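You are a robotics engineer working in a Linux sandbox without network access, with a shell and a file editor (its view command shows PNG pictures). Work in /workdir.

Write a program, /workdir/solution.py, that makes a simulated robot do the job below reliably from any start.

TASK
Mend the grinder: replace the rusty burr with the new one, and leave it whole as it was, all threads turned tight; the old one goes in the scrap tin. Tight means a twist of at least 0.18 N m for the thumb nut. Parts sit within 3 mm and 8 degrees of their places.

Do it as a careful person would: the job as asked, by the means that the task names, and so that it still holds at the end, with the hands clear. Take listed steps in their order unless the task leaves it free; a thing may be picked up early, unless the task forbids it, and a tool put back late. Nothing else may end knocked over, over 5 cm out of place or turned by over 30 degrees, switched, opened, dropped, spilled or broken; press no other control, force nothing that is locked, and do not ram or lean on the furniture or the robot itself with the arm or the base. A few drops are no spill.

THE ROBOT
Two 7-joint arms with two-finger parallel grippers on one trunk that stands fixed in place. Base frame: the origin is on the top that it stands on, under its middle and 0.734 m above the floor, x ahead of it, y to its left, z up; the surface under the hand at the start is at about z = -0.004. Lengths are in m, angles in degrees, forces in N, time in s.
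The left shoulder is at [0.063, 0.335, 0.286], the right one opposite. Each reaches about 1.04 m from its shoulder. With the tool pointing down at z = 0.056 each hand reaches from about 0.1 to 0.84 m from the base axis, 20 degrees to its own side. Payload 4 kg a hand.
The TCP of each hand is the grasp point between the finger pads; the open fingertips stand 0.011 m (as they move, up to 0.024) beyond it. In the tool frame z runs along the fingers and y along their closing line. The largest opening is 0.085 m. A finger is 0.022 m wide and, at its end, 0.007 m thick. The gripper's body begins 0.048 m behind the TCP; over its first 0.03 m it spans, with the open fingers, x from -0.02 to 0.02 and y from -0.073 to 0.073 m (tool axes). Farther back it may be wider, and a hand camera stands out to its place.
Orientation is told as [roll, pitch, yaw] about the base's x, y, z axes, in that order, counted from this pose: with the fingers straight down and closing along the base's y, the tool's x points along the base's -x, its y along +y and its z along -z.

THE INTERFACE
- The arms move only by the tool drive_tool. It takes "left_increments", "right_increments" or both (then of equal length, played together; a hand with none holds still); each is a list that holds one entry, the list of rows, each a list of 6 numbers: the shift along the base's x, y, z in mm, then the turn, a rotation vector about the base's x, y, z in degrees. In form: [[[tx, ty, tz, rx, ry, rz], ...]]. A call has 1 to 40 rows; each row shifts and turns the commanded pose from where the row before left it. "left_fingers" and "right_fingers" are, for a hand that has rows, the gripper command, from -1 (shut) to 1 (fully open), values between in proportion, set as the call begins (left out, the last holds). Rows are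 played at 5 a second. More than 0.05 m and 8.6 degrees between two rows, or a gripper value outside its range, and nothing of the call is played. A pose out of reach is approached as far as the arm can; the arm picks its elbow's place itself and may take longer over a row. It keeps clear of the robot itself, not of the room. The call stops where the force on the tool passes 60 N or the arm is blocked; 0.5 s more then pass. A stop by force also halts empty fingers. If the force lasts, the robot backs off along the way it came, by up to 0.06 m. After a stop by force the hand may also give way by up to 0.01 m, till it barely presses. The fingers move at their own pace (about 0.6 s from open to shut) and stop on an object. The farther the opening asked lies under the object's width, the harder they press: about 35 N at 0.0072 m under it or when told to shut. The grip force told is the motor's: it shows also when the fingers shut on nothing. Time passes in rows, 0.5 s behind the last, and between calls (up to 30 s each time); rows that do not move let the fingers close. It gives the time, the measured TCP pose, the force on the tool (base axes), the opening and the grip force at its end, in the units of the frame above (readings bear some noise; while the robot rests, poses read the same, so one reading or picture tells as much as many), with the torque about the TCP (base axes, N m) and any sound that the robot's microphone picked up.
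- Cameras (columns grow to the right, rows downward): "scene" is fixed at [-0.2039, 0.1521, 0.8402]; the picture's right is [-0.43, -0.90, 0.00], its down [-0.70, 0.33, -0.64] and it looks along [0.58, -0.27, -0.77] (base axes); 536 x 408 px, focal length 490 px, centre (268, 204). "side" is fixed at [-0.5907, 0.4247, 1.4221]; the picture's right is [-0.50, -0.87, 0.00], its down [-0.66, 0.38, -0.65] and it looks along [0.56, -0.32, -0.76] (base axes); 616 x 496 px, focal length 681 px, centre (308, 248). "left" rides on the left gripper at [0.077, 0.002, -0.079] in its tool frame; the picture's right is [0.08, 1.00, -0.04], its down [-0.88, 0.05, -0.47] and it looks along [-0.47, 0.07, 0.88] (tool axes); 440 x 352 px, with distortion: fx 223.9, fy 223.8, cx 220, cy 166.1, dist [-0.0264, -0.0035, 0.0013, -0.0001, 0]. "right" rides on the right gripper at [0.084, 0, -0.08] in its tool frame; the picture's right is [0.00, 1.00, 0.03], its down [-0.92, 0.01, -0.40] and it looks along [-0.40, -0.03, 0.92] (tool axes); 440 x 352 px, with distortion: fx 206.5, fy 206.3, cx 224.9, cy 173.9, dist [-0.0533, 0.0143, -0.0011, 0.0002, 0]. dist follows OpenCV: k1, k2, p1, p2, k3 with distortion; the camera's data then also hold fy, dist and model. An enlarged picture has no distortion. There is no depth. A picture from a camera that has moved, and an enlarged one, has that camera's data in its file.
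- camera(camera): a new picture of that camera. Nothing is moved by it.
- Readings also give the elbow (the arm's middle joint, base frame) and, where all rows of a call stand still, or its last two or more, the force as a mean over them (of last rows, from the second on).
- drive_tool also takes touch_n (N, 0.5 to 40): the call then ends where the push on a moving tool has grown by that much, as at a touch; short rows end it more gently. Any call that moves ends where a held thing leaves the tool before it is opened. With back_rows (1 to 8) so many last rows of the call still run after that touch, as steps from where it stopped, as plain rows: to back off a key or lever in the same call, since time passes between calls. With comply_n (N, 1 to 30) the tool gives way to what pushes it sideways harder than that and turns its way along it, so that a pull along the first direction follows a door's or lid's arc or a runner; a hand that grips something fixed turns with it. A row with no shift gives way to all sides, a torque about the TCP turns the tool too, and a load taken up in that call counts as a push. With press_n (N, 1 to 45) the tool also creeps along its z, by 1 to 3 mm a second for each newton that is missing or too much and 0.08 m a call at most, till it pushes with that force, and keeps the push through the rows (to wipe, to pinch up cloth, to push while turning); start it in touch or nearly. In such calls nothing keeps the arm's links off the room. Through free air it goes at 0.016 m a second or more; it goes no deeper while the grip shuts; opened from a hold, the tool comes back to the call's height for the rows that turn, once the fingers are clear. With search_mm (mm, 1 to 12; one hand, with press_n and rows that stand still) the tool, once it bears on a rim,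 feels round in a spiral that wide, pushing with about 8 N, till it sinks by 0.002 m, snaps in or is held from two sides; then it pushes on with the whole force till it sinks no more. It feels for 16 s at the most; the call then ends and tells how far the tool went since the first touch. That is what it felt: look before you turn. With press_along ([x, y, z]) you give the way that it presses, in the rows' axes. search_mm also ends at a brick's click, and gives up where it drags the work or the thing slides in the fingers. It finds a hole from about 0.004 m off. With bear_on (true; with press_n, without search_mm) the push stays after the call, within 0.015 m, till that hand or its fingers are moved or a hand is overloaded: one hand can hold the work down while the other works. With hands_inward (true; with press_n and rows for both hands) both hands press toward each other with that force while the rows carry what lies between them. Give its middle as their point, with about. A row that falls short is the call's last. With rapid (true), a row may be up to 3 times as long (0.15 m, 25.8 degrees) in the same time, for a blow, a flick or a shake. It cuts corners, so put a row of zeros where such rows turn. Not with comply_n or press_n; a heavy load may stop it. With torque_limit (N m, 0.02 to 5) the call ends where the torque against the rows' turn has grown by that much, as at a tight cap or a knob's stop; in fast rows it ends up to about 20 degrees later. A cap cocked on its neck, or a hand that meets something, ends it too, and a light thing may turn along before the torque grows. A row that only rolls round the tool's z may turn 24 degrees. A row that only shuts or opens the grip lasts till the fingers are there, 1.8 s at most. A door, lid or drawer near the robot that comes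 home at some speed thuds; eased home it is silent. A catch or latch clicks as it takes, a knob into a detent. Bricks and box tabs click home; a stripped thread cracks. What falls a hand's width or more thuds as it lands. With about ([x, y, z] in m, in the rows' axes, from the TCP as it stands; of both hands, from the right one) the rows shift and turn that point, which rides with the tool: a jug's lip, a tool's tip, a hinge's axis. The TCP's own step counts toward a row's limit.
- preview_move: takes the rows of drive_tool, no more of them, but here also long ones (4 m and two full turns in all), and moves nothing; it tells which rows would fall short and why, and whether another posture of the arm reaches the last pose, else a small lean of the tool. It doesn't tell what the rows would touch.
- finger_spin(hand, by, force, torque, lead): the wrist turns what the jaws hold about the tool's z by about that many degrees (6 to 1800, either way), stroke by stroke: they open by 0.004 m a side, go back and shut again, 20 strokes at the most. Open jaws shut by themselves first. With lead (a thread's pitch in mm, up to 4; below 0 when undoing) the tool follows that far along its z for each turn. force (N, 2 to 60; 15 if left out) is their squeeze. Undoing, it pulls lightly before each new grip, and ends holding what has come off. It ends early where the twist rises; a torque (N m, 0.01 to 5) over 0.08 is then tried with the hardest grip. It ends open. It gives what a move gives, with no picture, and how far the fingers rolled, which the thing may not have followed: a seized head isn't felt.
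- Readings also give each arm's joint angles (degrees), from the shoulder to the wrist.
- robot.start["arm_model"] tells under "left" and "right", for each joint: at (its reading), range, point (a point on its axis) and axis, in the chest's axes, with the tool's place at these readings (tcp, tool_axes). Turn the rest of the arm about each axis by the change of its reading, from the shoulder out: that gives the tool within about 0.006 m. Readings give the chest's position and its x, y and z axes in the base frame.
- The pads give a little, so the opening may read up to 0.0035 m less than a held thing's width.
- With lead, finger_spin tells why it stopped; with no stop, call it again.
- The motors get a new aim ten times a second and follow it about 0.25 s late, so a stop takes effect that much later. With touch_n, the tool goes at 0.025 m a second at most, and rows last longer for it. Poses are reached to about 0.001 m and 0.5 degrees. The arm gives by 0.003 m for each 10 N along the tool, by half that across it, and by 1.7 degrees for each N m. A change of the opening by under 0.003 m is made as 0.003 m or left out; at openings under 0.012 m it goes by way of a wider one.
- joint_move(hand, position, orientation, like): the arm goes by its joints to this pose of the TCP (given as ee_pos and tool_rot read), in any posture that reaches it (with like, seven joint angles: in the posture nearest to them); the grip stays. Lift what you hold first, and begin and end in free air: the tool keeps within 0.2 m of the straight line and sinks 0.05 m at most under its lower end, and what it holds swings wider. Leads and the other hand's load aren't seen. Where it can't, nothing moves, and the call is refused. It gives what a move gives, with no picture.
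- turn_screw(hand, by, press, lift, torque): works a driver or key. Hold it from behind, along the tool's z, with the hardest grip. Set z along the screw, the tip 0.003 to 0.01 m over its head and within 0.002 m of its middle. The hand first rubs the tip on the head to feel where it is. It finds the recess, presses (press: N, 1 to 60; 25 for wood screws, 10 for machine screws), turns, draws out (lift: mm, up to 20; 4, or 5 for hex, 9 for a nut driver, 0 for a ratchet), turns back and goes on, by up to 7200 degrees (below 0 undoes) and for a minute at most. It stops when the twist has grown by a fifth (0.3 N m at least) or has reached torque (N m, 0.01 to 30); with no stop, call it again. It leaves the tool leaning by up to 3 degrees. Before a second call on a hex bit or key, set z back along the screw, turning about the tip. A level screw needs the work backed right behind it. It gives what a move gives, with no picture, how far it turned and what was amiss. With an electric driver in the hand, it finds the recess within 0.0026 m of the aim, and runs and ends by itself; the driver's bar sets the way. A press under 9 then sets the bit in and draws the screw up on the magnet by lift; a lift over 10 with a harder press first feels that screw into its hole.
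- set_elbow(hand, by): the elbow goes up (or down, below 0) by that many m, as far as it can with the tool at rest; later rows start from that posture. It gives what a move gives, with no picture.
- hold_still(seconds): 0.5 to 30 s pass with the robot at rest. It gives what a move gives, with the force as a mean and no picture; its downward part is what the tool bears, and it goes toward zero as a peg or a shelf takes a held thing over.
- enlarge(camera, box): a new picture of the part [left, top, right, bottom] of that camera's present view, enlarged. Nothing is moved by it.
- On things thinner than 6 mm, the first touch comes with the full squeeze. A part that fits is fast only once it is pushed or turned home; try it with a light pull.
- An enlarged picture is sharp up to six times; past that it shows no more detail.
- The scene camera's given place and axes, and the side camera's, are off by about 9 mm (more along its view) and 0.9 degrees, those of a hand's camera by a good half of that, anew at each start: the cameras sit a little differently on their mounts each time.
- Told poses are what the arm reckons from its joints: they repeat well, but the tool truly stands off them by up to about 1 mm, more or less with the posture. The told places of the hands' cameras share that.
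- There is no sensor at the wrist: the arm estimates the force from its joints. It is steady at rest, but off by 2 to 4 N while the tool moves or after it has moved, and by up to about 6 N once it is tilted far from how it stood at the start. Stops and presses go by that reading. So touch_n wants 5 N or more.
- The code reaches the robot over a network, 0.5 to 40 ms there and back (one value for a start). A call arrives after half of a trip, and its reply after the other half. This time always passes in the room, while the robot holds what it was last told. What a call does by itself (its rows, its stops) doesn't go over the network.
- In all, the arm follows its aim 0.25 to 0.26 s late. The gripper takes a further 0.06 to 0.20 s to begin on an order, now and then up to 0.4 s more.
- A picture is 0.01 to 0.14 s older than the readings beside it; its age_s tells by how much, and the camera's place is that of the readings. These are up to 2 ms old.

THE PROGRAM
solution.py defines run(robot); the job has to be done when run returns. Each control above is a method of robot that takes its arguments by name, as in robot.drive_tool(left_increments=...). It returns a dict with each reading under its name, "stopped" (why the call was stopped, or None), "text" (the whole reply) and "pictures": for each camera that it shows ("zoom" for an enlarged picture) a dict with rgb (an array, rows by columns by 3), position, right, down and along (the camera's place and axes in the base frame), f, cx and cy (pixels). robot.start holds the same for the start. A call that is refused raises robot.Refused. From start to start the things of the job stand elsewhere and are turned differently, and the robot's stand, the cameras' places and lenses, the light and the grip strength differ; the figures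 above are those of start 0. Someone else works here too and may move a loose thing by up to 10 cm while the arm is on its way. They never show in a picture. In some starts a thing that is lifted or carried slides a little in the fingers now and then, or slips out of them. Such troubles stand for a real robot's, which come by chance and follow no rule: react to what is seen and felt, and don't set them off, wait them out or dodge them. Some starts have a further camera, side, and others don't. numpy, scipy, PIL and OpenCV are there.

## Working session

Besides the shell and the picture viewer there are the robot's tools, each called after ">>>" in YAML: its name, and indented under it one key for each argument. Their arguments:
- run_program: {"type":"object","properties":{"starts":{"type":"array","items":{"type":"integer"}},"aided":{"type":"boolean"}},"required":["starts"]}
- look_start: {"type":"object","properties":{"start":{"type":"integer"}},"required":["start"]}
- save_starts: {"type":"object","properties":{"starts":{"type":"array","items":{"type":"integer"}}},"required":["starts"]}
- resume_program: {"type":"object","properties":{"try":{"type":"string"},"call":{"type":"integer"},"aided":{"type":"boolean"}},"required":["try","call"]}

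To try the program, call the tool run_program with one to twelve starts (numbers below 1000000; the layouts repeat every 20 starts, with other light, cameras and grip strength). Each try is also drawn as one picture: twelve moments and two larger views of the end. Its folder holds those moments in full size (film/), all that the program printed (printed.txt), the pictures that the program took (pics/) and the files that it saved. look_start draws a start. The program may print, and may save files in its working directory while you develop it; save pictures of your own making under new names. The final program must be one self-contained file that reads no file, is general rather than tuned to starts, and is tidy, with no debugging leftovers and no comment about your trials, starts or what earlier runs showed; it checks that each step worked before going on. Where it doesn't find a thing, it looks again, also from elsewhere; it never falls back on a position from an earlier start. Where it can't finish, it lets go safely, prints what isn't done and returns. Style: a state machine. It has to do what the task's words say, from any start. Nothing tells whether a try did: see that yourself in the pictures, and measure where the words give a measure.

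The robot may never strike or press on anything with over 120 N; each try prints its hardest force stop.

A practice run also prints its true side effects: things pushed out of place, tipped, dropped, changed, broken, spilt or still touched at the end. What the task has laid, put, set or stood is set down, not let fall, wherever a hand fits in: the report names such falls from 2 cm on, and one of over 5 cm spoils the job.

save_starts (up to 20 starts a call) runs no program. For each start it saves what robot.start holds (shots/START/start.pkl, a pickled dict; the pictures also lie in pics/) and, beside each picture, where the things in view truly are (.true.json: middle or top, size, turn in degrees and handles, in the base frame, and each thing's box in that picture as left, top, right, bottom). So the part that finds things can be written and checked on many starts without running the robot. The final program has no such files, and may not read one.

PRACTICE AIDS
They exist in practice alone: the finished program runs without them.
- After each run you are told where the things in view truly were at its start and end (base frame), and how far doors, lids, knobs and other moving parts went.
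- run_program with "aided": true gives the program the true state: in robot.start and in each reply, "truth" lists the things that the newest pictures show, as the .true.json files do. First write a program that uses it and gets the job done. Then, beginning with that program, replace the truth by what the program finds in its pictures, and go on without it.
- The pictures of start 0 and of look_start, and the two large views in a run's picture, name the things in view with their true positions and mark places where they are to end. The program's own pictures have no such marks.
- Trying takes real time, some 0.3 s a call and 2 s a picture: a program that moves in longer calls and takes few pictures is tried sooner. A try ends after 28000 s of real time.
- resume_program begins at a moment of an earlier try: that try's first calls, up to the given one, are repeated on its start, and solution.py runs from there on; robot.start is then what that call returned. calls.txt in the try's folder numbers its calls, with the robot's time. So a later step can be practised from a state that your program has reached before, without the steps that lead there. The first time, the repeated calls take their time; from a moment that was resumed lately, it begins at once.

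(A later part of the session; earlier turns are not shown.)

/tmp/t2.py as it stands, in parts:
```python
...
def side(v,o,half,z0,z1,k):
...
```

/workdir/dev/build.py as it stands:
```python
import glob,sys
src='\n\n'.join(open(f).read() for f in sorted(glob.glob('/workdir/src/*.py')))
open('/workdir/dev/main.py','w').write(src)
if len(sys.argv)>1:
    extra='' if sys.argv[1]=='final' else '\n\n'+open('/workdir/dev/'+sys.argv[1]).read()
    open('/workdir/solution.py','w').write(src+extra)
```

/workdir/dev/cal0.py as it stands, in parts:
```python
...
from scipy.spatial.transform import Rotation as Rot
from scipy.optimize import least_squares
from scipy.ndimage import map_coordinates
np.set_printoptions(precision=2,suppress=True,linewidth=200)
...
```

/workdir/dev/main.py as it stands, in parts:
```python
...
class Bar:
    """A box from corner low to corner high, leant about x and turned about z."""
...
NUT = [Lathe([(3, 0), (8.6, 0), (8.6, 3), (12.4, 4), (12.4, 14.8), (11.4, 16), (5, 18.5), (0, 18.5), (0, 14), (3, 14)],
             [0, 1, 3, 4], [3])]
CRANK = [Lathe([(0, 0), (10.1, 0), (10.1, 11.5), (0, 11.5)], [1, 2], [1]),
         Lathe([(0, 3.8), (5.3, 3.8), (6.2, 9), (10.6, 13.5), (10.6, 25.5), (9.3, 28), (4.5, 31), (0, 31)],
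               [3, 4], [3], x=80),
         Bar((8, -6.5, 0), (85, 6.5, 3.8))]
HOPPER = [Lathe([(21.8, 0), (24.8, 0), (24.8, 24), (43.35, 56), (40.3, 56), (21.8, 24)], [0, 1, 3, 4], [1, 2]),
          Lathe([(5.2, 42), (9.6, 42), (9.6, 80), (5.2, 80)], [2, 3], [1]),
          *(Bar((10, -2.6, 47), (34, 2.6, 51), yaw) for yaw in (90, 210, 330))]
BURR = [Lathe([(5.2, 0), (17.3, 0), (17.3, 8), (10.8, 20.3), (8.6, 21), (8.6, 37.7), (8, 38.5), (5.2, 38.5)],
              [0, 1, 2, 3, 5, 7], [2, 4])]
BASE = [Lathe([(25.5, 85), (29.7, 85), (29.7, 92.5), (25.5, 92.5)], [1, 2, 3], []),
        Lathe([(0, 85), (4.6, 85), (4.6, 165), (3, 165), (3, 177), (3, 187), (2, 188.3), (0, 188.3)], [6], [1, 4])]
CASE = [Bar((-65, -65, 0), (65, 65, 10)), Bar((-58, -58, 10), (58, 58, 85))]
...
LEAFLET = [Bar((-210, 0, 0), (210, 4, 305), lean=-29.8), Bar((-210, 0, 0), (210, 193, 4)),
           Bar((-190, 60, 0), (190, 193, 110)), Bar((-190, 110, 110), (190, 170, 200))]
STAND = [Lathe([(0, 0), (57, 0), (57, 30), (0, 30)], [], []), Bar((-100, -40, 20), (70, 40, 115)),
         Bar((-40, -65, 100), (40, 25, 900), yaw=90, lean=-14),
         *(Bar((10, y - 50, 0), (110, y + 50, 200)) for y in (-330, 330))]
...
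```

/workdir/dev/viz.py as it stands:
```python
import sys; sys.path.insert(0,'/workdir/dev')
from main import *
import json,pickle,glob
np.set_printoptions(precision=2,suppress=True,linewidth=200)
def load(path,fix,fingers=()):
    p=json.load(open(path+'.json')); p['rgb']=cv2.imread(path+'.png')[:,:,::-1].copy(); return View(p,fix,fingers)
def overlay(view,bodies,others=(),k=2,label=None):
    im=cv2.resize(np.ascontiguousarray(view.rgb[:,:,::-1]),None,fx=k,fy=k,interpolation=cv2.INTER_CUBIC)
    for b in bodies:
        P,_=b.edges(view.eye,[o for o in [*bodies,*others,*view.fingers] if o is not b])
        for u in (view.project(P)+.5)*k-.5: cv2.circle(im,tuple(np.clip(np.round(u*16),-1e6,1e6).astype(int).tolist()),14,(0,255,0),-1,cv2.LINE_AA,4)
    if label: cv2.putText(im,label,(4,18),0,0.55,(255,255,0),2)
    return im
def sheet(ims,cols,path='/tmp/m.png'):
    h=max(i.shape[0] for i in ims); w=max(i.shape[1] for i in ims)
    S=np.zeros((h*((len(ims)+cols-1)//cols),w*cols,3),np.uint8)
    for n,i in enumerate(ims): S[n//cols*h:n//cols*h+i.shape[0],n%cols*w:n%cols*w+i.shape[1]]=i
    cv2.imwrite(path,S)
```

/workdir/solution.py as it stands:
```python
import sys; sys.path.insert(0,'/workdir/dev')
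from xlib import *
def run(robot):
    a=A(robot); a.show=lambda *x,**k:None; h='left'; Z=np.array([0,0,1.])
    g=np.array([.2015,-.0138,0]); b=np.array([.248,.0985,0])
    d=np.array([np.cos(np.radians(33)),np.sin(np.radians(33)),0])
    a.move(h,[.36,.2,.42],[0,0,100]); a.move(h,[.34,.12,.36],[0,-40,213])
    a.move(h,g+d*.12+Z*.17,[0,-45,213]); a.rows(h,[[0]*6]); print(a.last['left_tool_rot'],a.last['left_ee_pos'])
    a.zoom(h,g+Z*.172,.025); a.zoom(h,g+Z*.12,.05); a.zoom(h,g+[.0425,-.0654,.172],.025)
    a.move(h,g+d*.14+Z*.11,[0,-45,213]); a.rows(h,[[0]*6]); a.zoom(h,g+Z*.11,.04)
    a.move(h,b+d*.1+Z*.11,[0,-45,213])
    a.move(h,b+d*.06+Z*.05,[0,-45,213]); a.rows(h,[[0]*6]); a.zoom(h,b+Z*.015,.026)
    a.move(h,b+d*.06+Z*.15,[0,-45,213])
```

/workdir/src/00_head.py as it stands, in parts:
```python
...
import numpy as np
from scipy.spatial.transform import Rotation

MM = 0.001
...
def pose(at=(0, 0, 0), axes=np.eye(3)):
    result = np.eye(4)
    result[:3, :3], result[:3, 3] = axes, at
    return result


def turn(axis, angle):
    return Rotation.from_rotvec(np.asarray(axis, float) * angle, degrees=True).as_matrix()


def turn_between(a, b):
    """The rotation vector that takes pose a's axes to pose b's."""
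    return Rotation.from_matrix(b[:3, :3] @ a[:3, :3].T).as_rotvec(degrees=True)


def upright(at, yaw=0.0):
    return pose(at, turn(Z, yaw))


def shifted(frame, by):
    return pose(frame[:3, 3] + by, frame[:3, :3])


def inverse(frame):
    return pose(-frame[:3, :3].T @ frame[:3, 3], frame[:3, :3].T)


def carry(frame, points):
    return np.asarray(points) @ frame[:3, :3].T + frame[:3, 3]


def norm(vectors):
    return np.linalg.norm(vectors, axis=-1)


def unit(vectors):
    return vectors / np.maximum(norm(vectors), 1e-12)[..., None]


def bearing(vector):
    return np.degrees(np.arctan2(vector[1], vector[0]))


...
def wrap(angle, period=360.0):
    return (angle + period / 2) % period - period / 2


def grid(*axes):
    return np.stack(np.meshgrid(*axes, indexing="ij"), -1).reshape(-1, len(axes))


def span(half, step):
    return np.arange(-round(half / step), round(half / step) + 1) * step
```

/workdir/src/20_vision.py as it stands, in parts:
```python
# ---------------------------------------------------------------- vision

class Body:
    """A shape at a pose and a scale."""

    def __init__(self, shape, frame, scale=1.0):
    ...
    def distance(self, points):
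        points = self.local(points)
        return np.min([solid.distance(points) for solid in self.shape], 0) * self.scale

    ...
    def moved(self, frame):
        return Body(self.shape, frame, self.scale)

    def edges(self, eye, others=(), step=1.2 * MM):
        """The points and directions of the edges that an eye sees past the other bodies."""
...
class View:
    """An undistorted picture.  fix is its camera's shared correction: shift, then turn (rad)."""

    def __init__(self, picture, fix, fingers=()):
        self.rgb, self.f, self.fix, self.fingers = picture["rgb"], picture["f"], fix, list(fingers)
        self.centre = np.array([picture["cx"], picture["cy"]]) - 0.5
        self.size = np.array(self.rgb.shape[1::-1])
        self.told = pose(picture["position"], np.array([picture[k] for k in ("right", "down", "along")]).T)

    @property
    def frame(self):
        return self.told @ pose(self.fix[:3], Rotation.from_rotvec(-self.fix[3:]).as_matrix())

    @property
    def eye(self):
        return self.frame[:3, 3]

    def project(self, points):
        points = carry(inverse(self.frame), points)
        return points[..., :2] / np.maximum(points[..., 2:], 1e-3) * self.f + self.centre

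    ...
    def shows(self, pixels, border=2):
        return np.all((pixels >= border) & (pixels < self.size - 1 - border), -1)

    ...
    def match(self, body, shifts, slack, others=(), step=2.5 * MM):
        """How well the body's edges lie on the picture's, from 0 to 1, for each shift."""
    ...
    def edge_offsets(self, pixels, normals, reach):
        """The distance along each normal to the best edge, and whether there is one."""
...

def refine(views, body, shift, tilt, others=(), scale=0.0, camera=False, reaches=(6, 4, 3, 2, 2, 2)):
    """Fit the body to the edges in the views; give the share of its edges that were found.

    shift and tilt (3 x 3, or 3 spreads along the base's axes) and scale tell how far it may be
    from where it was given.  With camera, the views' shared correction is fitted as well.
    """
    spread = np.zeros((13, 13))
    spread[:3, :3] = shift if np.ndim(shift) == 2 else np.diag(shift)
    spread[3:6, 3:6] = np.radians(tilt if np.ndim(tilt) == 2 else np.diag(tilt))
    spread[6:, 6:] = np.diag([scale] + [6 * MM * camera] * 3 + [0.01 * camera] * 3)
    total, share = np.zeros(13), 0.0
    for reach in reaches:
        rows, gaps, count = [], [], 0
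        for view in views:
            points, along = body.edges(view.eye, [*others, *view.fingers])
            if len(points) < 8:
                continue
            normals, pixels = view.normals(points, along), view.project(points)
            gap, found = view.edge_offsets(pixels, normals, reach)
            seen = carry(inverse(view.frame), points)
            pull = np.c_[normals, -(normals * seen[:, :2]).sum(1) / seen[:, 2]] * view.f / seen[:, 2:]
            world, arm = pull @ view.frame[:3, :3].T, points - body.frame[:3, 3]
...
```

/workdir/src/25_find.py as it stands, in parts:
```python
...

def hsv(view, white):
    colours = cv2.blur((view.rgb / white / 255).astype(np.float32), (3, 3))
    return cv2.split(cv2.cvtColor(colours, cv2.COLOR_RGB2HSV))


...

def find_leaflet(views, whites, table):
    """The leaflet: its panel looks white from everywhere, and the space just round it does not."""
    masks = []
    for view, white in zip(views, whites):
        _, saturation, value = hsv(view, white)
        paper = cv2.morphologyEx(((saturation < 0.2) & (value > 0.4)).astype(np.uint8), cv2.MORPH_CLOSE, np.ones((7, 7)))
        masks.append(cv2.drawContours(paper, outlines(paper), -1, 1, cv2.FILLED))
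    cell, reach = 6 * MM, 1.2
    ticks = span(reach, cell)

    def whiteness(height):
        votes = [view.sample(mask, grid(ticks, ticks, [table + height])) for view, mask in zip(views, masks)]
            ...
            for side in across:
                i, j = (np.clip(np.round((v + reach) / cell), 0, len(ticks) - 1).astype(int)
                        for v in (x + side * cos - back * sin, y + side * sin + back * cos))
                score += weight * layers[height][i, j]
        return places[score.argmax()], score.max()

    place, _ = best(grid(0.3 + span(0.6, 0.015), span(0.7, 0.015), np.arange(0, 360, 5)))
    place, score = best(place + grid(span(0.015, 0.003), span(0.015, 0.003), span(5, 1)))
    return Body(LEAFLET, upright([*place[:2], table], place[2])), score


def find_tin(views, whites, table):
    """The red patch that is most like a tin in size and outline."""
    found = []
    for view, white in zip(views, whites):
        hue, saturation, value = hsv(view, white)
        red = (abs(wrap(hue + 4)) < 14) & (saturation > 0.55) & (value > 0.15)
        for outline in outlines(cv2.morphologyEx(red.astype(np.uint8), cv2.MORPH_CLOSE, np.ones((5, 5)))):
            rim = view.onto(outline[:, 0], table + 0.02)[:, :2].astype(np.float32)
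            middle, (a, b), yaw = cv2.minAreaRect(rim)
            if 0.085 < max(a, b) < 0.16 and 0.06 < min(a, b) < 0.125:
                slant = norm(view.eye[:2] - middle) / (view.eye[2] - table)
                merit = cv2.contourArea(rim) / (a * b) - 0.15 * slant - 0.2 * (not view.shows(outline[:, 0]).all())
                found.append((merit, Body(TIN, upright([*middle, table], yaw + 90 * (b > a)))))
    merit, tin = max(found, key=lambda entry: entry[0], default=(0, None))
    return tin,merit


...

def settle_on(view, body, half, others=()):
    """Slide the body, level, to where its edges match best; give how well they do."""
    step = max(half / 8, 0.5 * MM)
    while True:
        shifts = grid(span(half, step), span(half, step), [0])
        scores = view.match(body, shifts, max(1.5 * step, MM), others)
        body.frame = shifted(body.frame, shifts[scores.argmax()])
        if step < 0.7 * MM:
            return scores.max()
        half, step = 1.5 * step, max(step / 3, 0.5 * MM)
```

```bash
cd /workdir; python - <<'E'
s=open('src/20_vision.py').read()
s=s[:s.index('\n\ndef refine(')]
s+='''
    def slide(self, body, half, others=(), plane=(X, Y)):
        """Shift the body in a plane to where its edges match best; give how well they do."""
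        step = max(half / 8, 0.5 * MM)
        while True:
            shifts = grid(span(half, step), span(half, step)) @ np.array(plane)
            scores = self.match(body, shifts, max(1.5 * step, MM), others)
            body.frame = shifted(body.frame, shifts[scores.argmax()])
            if step < 0.7 * MM:
                return scores.max()
            half, step = 1.5 * step, max(step / 3, 0.5 * MM)

    def best_of(self, bodies, half, others=(), plane=(X, Y)):
        return max(bodies, key=lambda body: self.slide(body, half, others, plane))

    def fit(self, body, shifts, turns=(), others=()):
        """Fit the body closely to the picture's edges; give the share of its edges that are there.

        It may move along the vectors shifts and turn about the vectors turns, by about their lengths.
        """
        freedom = np.array([[*v, 0, 0, 0] for v in shifts] + [[0, 0, 0, *np.radians(v)] for v in turns]).T
        total, share = np.zeros(freedom.shape[1]), 0.0
        blur = max(1.2, 0.35 * MM * self.f / norm(body.middle - self.eye))
        for reach in blur * np.array([4.5, 3, 3, 2, 1.6, 1.6]):
            points, along = body.edges(self.eye, [*others, *self.fingers])
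            if len(points) < 12:
                return 0.0
            normals, pixels = self.normals(points, along), self.project(points)
            gaps, found = self.edge_offsets(pixels, normals, reach)
            seen, middle = carry(inverse(self.frame), points), points.mean(0)
            pull = np.c_[normals, -(normals * seen[:, :2]).sum(1) / seen[:, 2]] * self.f / seen[:, 2:]
            pull = pull @ self.frame[:3, :3].T
            rows, gaps = np.c_[pull, np.cross(points - middle, pull)][found] @ freedom, gaps[found]
            step = np.zeros_like(total)
            for _ in range(5):
                weighted = rows.T / (1 + ((gaps - rows @ step) / (0.35 * reach)) ** 2) / blur ** 2
                step = np.linalg.solve(weighted @ rows + np.eye(len(step)), weighted @ gaps - total)
            total += step
            change = freedom @ step
            body.frame = shifted(turned(body.frame, np.degrees(change[3:]), middle), change[:3])
            share = (abs(gaps - rows @ step) < blur).sum() / max(self.shows(pixels).sum(), 0.7 * len(points))
        return share


def calibrate(views, body, point, sized):
    """Correct a hand camera's mount so that all its views agree on where the body is.

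    point is the best seen point of the body, in its own frame.  With sized, the body's scale
    and height are known.  Gives the views' remaining disagreement.
    """
    fix = views[0].fix
    for half, steps in ((0.025, (-0.012, 0, 0.012)), (0.002, (0,)), (0.001, (0,))):
        sights = []
        for view in views:
            seen = view.best_of([body.moved(shifted(body.frame, Z * step)) for step in steps], half)
            if view.fit(seen, np.eye(3) * half, np.eye(3) * (len(steps) > 1)) > SURE:
                sights.append((view, carry(inverse(view.frame) @ seen.frame, point * body.scale) / body.scale))
        if len(sights) < 3:
            return np.inf

        def misses(x):
            fix[:] = x[4:]
            return np.array([carry(view.frame, sight * x[3]) - x[:3] for view, sight in sights])

        def errors(x):
            prior = [(x[2] - guess[2]) / (0.5 * MM), (x[3] - guess[3]) / 0.001]
            return np.r_[misses(x).ravel() / (0.15 * MM), x[4:7] / (6 * MM), x[7:] / 0.01, np.multiply(prior, sized)]

        guess = np.r_[carry(body.frame, point * body.scale), body.scale, fix]
        best = least_squares(errors, guess, x_scale=MM, loss="soft_l1").x
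        worst = norm(misses(best)).max()
        body.scale = best[3]
        body.frame = shifted(body.frame, best[:3] - carry(body.frame, point * body.scale))
    return worst
'''
s=s.replace('''# ---------------------------------------------------------------- vision
''','''# ---------------------------------------------------------------- vision

SURE = 0.5  # the share of a part's edges that shows that it is there

''')
open('src/20_vision.py','w').write(s)
s=open('src/00_head.py').read()
s=s.replace('from scipy.spatial','from scipy.optimize import least_squares\nfrom scipy.spatial')
s=s.replace('''def inverse(frame):''','''def turned(frame, by, about):
    """The pose after the rotation vector by has acted about a point."""
    axes = turn(by, 1)
    return pose(about + axes @ (frame[:3, 3] - about), axes @ frame[:3, :3])


def inverse(frame):''')
open('src/00_head.py','w').write(s)
s=open('src/25_find.py').read()
s=s[:s.index('\n\ndef settle_on')]
s=s.replace("return Body(LEAFLET, upright([*place[:2], table], place[2])), score","return Body(LEAFLET, upright([*place[:2], table], place[2])) if score > 0.48 else None")
s=s.replace("    return tin,merit","    return tin if merit > 0.4 else None")
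s=s.replace("def hsv(view, white):","def hsv(view):").replace("view.rgb / white /","view.rgb / view.white /").replace("views, whites, table","views, table").replace("for view, white in zip(views, whites):","for view in views:").replace("hsv(view, white)","hsv(view)")
open('src/25_find.py','w').write(s)
s=open('src/20_vision.py').read()
s=s.replace('''    """An undistorted picture.  fix is its camera's shared correction: shift, then turn (rad)."""

    def __init__(self, picture, fix, fingers=()):
        self.rgb, self.f, self.fix, self.fingers = picture["rgb"], picture["f"], fix, list(fingers)
''','''    """An undistorted picture.  It shares with its camera fix, the mount's correction (a shift,
    then a turn in rad), and white, the colour cast."""

    def __init__(self, picture, fix, white=1.0, fingers=()):
        self.rgb, self.f = picture["rgb"], picture["f"]
        self.fix, self.white, self.fingers = fix, white, list(fingers)
''')
open('src/20_vision.py','w').write(s)
E
sed -i 's/return View(p,fix,fingers)/return View(p,fix,1.0,fingers)/' dev/viz.py
cat > src/30_arm.py <<'E'
# ---------------------------------------------------------------- arms

PAD = 0.016  # a part is gripped this far beyond the TCP
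REST = np.zeros((2, 6))  # rows that let the arm come to rest


class Trouble(Exception):
    """A step did not work."""


def tool_pose(at, yaw, pitch=0.0, beyond=0.0):
    """The tool pose that has its point beyond the TCP at a place.  Pitch raises the camera."""
    axes = turn(Z, yaw) @ turn(Y, pitch) @ np.diag([-1, 1, -1])
    return pose(at - beyond * axes[:, 2], axes)


def heading(tool):
    return bearing(tool[:3, 1]) - 90


def straight(a, b, step=0.04):
    """Poses from a (left out) to b, each within one row of the last."""
    shift, twist = b[:3, 3] - a[:3, 3], turn_between(a, b)
    count = int(max(norm(shift) / step, norm(twist) / 8)) + 1
    return [pose(a[:3, 3] + shift * part, turn(twist, part) @ a[:3, :3]) for part in np.arange(1, count + 1) / count]


def rod(a, b, radius):
    length = norm(b - a) / MM
    axes = Rotation.align_vectors([b - a], [Z])[0].as_matrix()
    return Body([Bar((-radius, -radius, -radius), (radius, radius, length + radius))], pose(a, axes))


def fingers(opening):
    half = opening / 2 / MM
    tip = 24.5 - 57 + np.sqrt(57 ** 2 - (half - 5) ** 2)
    return [Bar((-wide, half + inner, tip - back), (wide, half + outer, tip - front), yaw) for yaw in (0, 180)
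            for wide, inner, outer, back, front in ((12, -0.3, 9, 40, -1), (9, 6, 16, 60, 10), (20, 4, 32, 75, 40))]


def hand_balls(opening):
    """Balls (x, y, z, radius) in the tool frame that cover fingers, body, camera and wrist."""
    half = opening / 2
    pairs = [(half + 0.004, 0.012, 0.013), (half + 0.006, -0.008, 0.014), (half + 0.016, -0.034, 0.022),
             (0.030 + half / 2, -0.064, 0.026)]
    return np.array([(0, side * y, z, radius) for y, z, radius in pairs for side in (-1, 1)]
                    + [(0, 0, -z, 0.046) for z in (0.10, 0.14, 0.18, 0.22, 0.26)]
                    + [(0.085, 0, -0.09, 0.034), (0.06, 0, -0.13, 0.036)])


class Arm:
    """One arm with its gripper and its hand camera."""

    def __init__(self, robot, side):
        self.robot, self.side, self.reading = robot, side, robot.start
        model = robot.start["arm_model"][side]
        joints = np.array(model["point"])
        self.shoulder = robot.start["chest position"] + np.r_[joints[0, :2], joints[1, 2]]
        self.links = norm(np.diff([joints[1], joints[3], joints[5], model["tcp"]], axis=0))
        self.mirror = np.array([1, np.sign(self.shoulder[1]), 1])
        self.fix, self.white, self.calibrated = np.zeros(6), np.ones(3), False
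        self.lens = View(robot.start["pictures"][side], self.fix)
        self.lens.told = inverse(self.tool) @ self.lens.told

    # readings

    def read(self, name):
        return np.array(self.reading[f"{self.side}_{name}"])

    @property
    def tool(self):
        axes = Rotation.from_euler("xyz", self.read("tool_rot"), degrees=True).as_matrix()
        return pose(self.read("ee_pos"), axes @ np.diag([-1, 1, -1]))

    @property
    def opening(self):
        return float(self.read("gripper_width"))

    def bodies(self):
        """This arm, as something for the other to keep clear of."""
        chain = [self.shoulder * [1, 1, 0], self.shoulder, self.read("elbow"),
                 carry(self.tool, -Z * self.links[2]), self.tool[:3, 3]]
        return [rod(a, b, 46) for a, b in zip(chain, chain[1:])]

    # pictures

    def picture(self, box):
        picture = self.robot.enlarge(camera=self.side, box=[int(edge) for edge in box])["pictures"]["zoom"]
        return View(picture, self.fix, self.white, [Body(fingers(self.opening), self.tool)])

    def look(self, at, radius):
        """An enlarged view of what lies within a radius of a point."""
        near = carry(inverse(self.tool), at) + max(radius, 0.03) * unit(grid(*[(-1, 0, 1)] * 3))
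        pixels = np.clip(self.lens.project(near), 0, self.lens.size)
        half = np.clip(np.max(np.ptp(pixels, axis=0) / self.lens.size), 0.18, 1) * self.lens.size / 2
        middle = np.clip((pixels.min(0) + pixels.max(0)) / 2, half, self.lens.size - half)
        return self.picture([*(middle - half), *(middle + half)])

    def look_round(self):
        """Two views that cover all that the fingers leave free."""
        return [self.picture(np.multiply(box, np.tile(self.lens.size, 2)))
                for box in ((0, 0, 0.6, 0.6), (0.4, 0, 1, 0.6))]

    # planning

    def easy_yaw(self, at):
        """The yaw with the wrist in the middle of its range: the camera faces the shoulder."""
        return bearing(at - self.shoulder) + 180

    def posture(self, tools):
        """Elbow, wrist and the joints' least distance from their limits, with the elbow up."""
        upper, fore, hand = self.links
        ahead, along = tools[:, :3, 0], tools[:, :3, 2]
        wrist = tools[:, :3, 3] - hand * along
        far, out = norm(wrist - self.shoulder), unit(wrist - self.shoulder)
        cosine = np.clip((upper ** 2 + far ** 2 - fore ** 2) / (2 * upper * far), -1, 1)[:, None]
        elbow = self.shoulder + upper * (cosine * out + np.sqrt(1 - cosine ** 2) * unit(Z - out * out[:, 2:]))
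        forearm = unit(wrist - elbow)
        fold = np.degrees(np.arccos(np.clip((far ** 2 - upper ** 2 - fore ** 2) / (2 * upper * fore), -1, 1)))
        bend = np.degrees(np.arccos((forearm * along).sum(1)))
        roll = bearing([(forearm * ahead).sum(1), (forearm * tools[:, :3, 1]).sum(1)])
        return elbow, wrist, np.min([fold - 15, 141 - fold, bend - 10, 114 - bend, (165 - abs(roll)) / 2,
                                     165 - abs(bearing(out.T)), (far * norm(out[:, :2]) - 0.15) / (3 * MM)], 0)

    def room(self, tools, opening, bodies, load=()):
        """For each tool pose, the gap between the bodies and the hand, forearm and load."""
        elbow, wrist, _ = self.posture(tools)
        balls = np.vstack([hand_balls(opening), np.c_[np.reshape(load, (-1, 3)), np.zeros(len(load))]])
        centres = np.hstack([balls[:, :3] @ tools[:, :3, :3].transpose(0, 2, 1) + tools[:, None, :3, 3],
                             np.linspace(wrist, elbow, 7, axis=1)])
        return np.min([body.distance(centres) - np.r_[balls[:, 3], [0.052] * 7] for body in bodies], (0, 2))

    def merit(self, tools, rise, opening, bodies):
        """How well the tool can go to each pose and straight up from it: under 0 not, 1 with ease."""
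        tools = np.array([shifted(tool, Z * up) for tool in tools for up in np.linspace(0, rise, 4)])
        ease = np.array([self.posture(tools)[2] / 25, (self.room(tools, opening, bodies) - 0.003) / 0.03])
        ease = ease.reshape(2, -1, 4).min(2)
        return np.minimum(ease.min(0), 1) + 0.02 * np.clip(ease, 0, 3).sum(0) * (ease.min(0) > 0)

    def arc(self, a, b, height, bulge):
        """Poses from over a to over b, round the shoulder."""
        outs = [(tool[:3, 3] - self.shoulder)[:2] for tool in (a, b)]
        yaws = [bearing(out) + 180 + wrap(heading(tool) - bearing(out) - 180) for out, tool in zip(outs, (a, b))]
        leans = [pose(axes=turn(Z, -yaw) @ tool[:3, :3]) for yaw, tool in zip(yaws, (a, b))]
        ends = np.array([[bearing(out), norm(out), yaw] for out, yaw in zip(outs, yaws)])
        count = int(max(*abs(ends[1] - ends[0]) / [3, 0.03, 7], abs(bulge) / 0.01)) + 2
        for part in np.linspace(0, 1, count):
            angle, far, yaw = ends[0] + part * (ends[1] - ends[0])
            at = self.shoulder + (far + bulge * np.sin(np.pi * part)) * turn(Z, angle)[:, 0]
            yield pose([*at[:2], height], turn(Z, yaw) @ turn(turn_between(*leans), part) @ leans[0][:3, :3])

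    def route(self, goal, bodies, load=()):
        """The lowest way up, across and down that is in reach and clear of the bodies."""
        start, routes = self.tool, []
        for height, bulge in itertools.product(max(start[2, 3], goal[2, 3]) + np.arange(0, 0.42, 0.03), (0, 0.1, -0.1)):
            corners = [start, *self.arc(start, goal, height, bulge), goal]
            path = np.array([start] + [tool for a, b in zip(corners, corners[1:]) for tool in straight(a, b)])
            room, ease = self.room(path, self.opening, bodies, load), self.posture(path)[2]
            need = np.min([room[end] - 0.003 + 0.2 * norm(path[:, :2, 3] - path[end, :2, 3]) for end in (0, -1)], 0)
            if ease.min() > min(0, ease[0] - 1):
                routes.append(((room - np.minimum(need, 0.03)).min(), path[1:]))
                if routes[-1][0] > 0:
                    break
        spare, path = max(routes, key=lambda entry: entry[0], default=(-1, None))
        if spare < -0.018:
            raise Trouble("there is no clear way for the hand")
        return path

    # moves

    def drive(self, rows, opening=None, **options):
        """Play rows of shifts (m) and turns; give why they were stopped, if they were."""
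        rows = np.array(rows) / [MM, MM, MM, 1, 1, 1]
        if opening is not None:
            options[f"{self.side}_fingers"] = float(np.clip(opening / 0.0425 - 1, -1, 1))
        for first in range(0, len(rows), 40):
            self.reading = self.robot.drive_tool(
                **{f"{self.side}_increments": [rows[first:first + 40].tolist()]}, **options)
            if self.reading["stopped"]:
                break
        return self.reading["stopped"]

    def follow(self, path, **options):
        rows = [np.r_[b[:3, 3] - a[:3, 3], turn_between(a, b)] for a, b in zip([self.tool, *path], path)]
        return self.drive([*rows, *REST], **options)

    def go(self, path, **options):
        """Follow a path through free air."""
        stopped = self.follow(path, **options)
        if stopped or norm((self.tool - path[-1])[:3, 3]) > 0.006 or norm(turn_between(self.tool, path[-1])) > 4:
            raise Trouble(stopped or "the hand fell short")

    def move(self, goal, step=0.03, **options):
        self.go(straight(self.tool, goal, step), **options)

    def align(self, goal):
        """Take up the last fraction of a millimetre."""
        for _ in range(4):
            if norm((self.tool - goal)[:2, 3]) < 0.25 * MM and norm(turn_between(self.tool, goal)) < 0.35:
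                return
            self.move(goal)

    def feel(self, by, step=0.002):
        """Shift the tool gently; tell whether it touched something on the way."""
        count = int(norm(by) / step) + 1
        return bool(self.drive([np.r_[by / count, 0, 0, 0]] * count, touch_n=6))

    def roll(self, angle, rise=0.0, step=23.5):
        """Turn about the tool's own axis, counterclockwise from above."""
        count = int(abs(angle) / step) + 1
        stopped = self.drive([np.r_[Z * rise, -self.tool[:3, 2] * angle] / count] * count)
        if stopped:
            raise Trouble(stopped)

    def jaws(self, opening):
        self.drive(REST[:1], opening)

    def stow(self):
        """Go up and out to the arm's own side, into a posture with every joint near its middle."""
        at = self.mirror * [0.2, 0.6, 0.43]
        self.reading = self.robot.joint_move(
            hand=self.side, position=at.tolist(), orientation=[0, 0, float(wrap(self.easy_yaw(at)))],
            like=[float(-bearing(at - self.shoulder)), 0, 0, 87, 0, 93, 0])
E
cat > src/40_parts.py <<'E'
# ---------------------------------------------------------------- parts

SHAFT_TOP = 0.1883  # heights on the grinder count from the table, at scale 1
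THREAD_PITCH = 1.0 * MM


class Part(Body):
    """A part of the grinder.  Its frame lies on its axis, at its foot.

    seat is the height of its foot on the grinder.  It is gripped at the height hold, where it is
    width across, with the tool at that pitch and at one of those yaws.  It looks the same again
    after a turn by period (0: after any turn).  place is "grinder", "table", "tin" or "hand".
    """

    def __init__(self, name, shape, seat, hold, width, pitch=0.0, period=0.0, yaws=range(0, 360, 15)):
        super().__init__(shape, pose())
        self.name, self.seat, self.hold, self.width = name, seat * MM, hold * MM, width * MM
        self.pitch, self.period, self.yaws = pitch, period, yaws
        self.place, self.seat_yaw = "grinder", 0.0

    @property
    def opening(self):
        return self.width * self.scale + 0.015

    def grasp(self, yaw):
        """The tool's pose in the part's frame."""
        return tool_pose(Z * self.hold * self.scale, yaw, self.pitch, PAD)

    def turns(self, half, step):
        """Copies of the part, turned about its axis."""
        angles = span(min(half, self.period / 2), step)
        return [self.moved(self.frame @ upright((0, 0, 0), angle)) for angle in angles]
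E
cat > /tmp/t5.py <<'E'
import sys,time; sys.path.insert(0,'/workdir/dev')
from viz import *
L=pickle.load(open('dev/layouts.pkl','rb'))
class Rb: pass
P=dict(nut=Part('n',NUT,176.5,11.3,24.8),crank=Part('c',CRANK,165,10.5,20.2,yaws=(0,180)),hop=Part('h',HOPPER,85,68,19.2),burr=Part('b',BURR,85,35.5,17.2,30))
for s in range(20):
    T=L[s]; r=Rb(); r.start=pickle.load(open(f'shots/{s}/start.pkl','rb')); arms=[Arm(r,h) for h in ('left','right')]
    zt=T['grinder base']['foot_top_z'][0]; fr=lambda n:upright([*T[n].get('centre',T[n].get('top'))[:2],zt],T[n]['yaw'])
    out=''
    for a,o in (arms,arms[::-1]):
        o.reading=dict(r.start); at=o.mirror*[.2,.6,.43]; o.reading.update({o.side+'_ee_pos':at,o.side+'_tool_rot':[0,0,o.easy_yaw(at)],o.side+'_elbow':o.shoulder+Z*.42})
        B=[Body(STAND,pose()),Body(LEAFLET,fr('grinder leaflet')@pose(-Y*.0965)),*o.bodies()]
        G=fr('grinder base'); m=[]
        for n,p in P.items():
            me=a.merit([shifted(G,Z*p.seat)@p.grasp(y) for y in p.yaws],.2-p.seat+(.05 if n=='nut' else 0),p.opening,B); m.append(me.max())
            if n=='nut': rng=(me>0.1).sum()*15
        B+=[Body(CASE,G),Body(BASE,G)]; p=P['burr']
        for n in ('burr','scrap'): m.append(a.merit([fr(n)@p.grasp(y) for y in p.yaws],.1,p.opening,B).max())
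        out+=f'  {a.side[0]} {rng:3d} '+' '.join('%4.1f'%x for x in m)+(' OK' if min(m)>0.1 else '   ')
    print('%2d'%s,out)
E
python dev/build.py; python /tmp/t5.py
```

```text
 0   l 330  1.1  1.1  1.1  0.7  0.1  1.1 OK  r 330  1.1  1.1  1.0  0.7  0.5 -0.1   
 1   l 330  1.1  1.1  1.1  0.7 -0.1  1.1     r 315  1.1  1.1  1.1  0.9  1.1 -0.0   
 2   l 315  1.1  1.1  1.1  1.1  1.1  0.4 OK  r 330  1.1  1.1  1.1  1.1  0.4  1.1 OK
 3   l 315  1.1  1.1  1.0  1.1  1.1  0.4 OK  r 315  0.4  0.9  0.3  1.1  0.6  1.1 OK
 4   l 315  1.1  1.1  1.1  1.1  1.1  0.6 OK  r 330  1.1  1.1  1.1  1.1  0.4  1.1 OK
 5   l   0 -0.2 -0.2 -0.2 -0.0 -0.3  0.6     r 210  0.9 -0.1  1.0  1.1  0.2 -0.0   
 6   l 330  1.1  1.1  1.1  0.8  0.8 -0.2     r 315  1.1  1.1  1.0  0.6 -0.2  0.9   
 7   l 330  1.1  1.1  1.1  1.1  0.9  0.3 OK  r 330  1.1  1.1  1.1  1.1  0.7  1.1 OK
 8   l 330  0.9  1.1  0.9  1.1  0.6  1.1 OK  r 330  0.9  0.9  0.8  0.6  0.3  1.1 OK
 9   l 315  1.1  1.1  1.1  1.0  1.1  0.2 OK  r 330  0.4  0.9  0.3  1.1  1.1  0.6 OK
10   l 330  1.1  1.1  1.1  1.1  1.1  0.3 OK  r 330  1.1  1.1  1.1  1.1  1.1  0.8 OK
11   l 330  1.1  1.1  1.1  0.8 -0.2  0.8     r 315  1.1  1.1  1.0  0.6  0.7 -0.2   
12   l 315  1.1  1.1  1.1  1.1 -0.0  1.1     r 330  0.5  0.4  0.3  0.3  0.8 -0.2   
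13   l 330  0.9  0.9  0.8  0.6 -0.2  0.9     r 330  1.1  1.1  1.1  1.1  0.9 -0.1   
14   l 330  1.1  1.1  1.1  1.1  1.1  0.4 OK  r 330  1.1  1.1  1.0  1.1  0.4  1.1 OK
15   l 330  1.1  1.1  1.1  0.8 -0.2  0.9     r 315  1.1  1.1  1.1  0.7  1.0 -0.2   
16   l 330  1.1  1.1  1.1  0.9 -0.1  0.9     r 315  0.7  0.6  0.5  0.4  0.9 -0.2   
17   l 330  1.1  1.1  1.1  1.0 -0.1  1.0     r 330  0.8  0.8  0.7  0.5  0.9 -0.2   
18   l 225  1.0 -0.0  1.0  1.1  0.1  1.1     r   0 -0.1 -0.1 -0.2  0.0  0.7 -0.2   
19   l 330  1.1  1.1  1.1  0.8 -0.2  0.8     r 330  1.1  1.1  1.0  0.6  0.9 -0.2   
```

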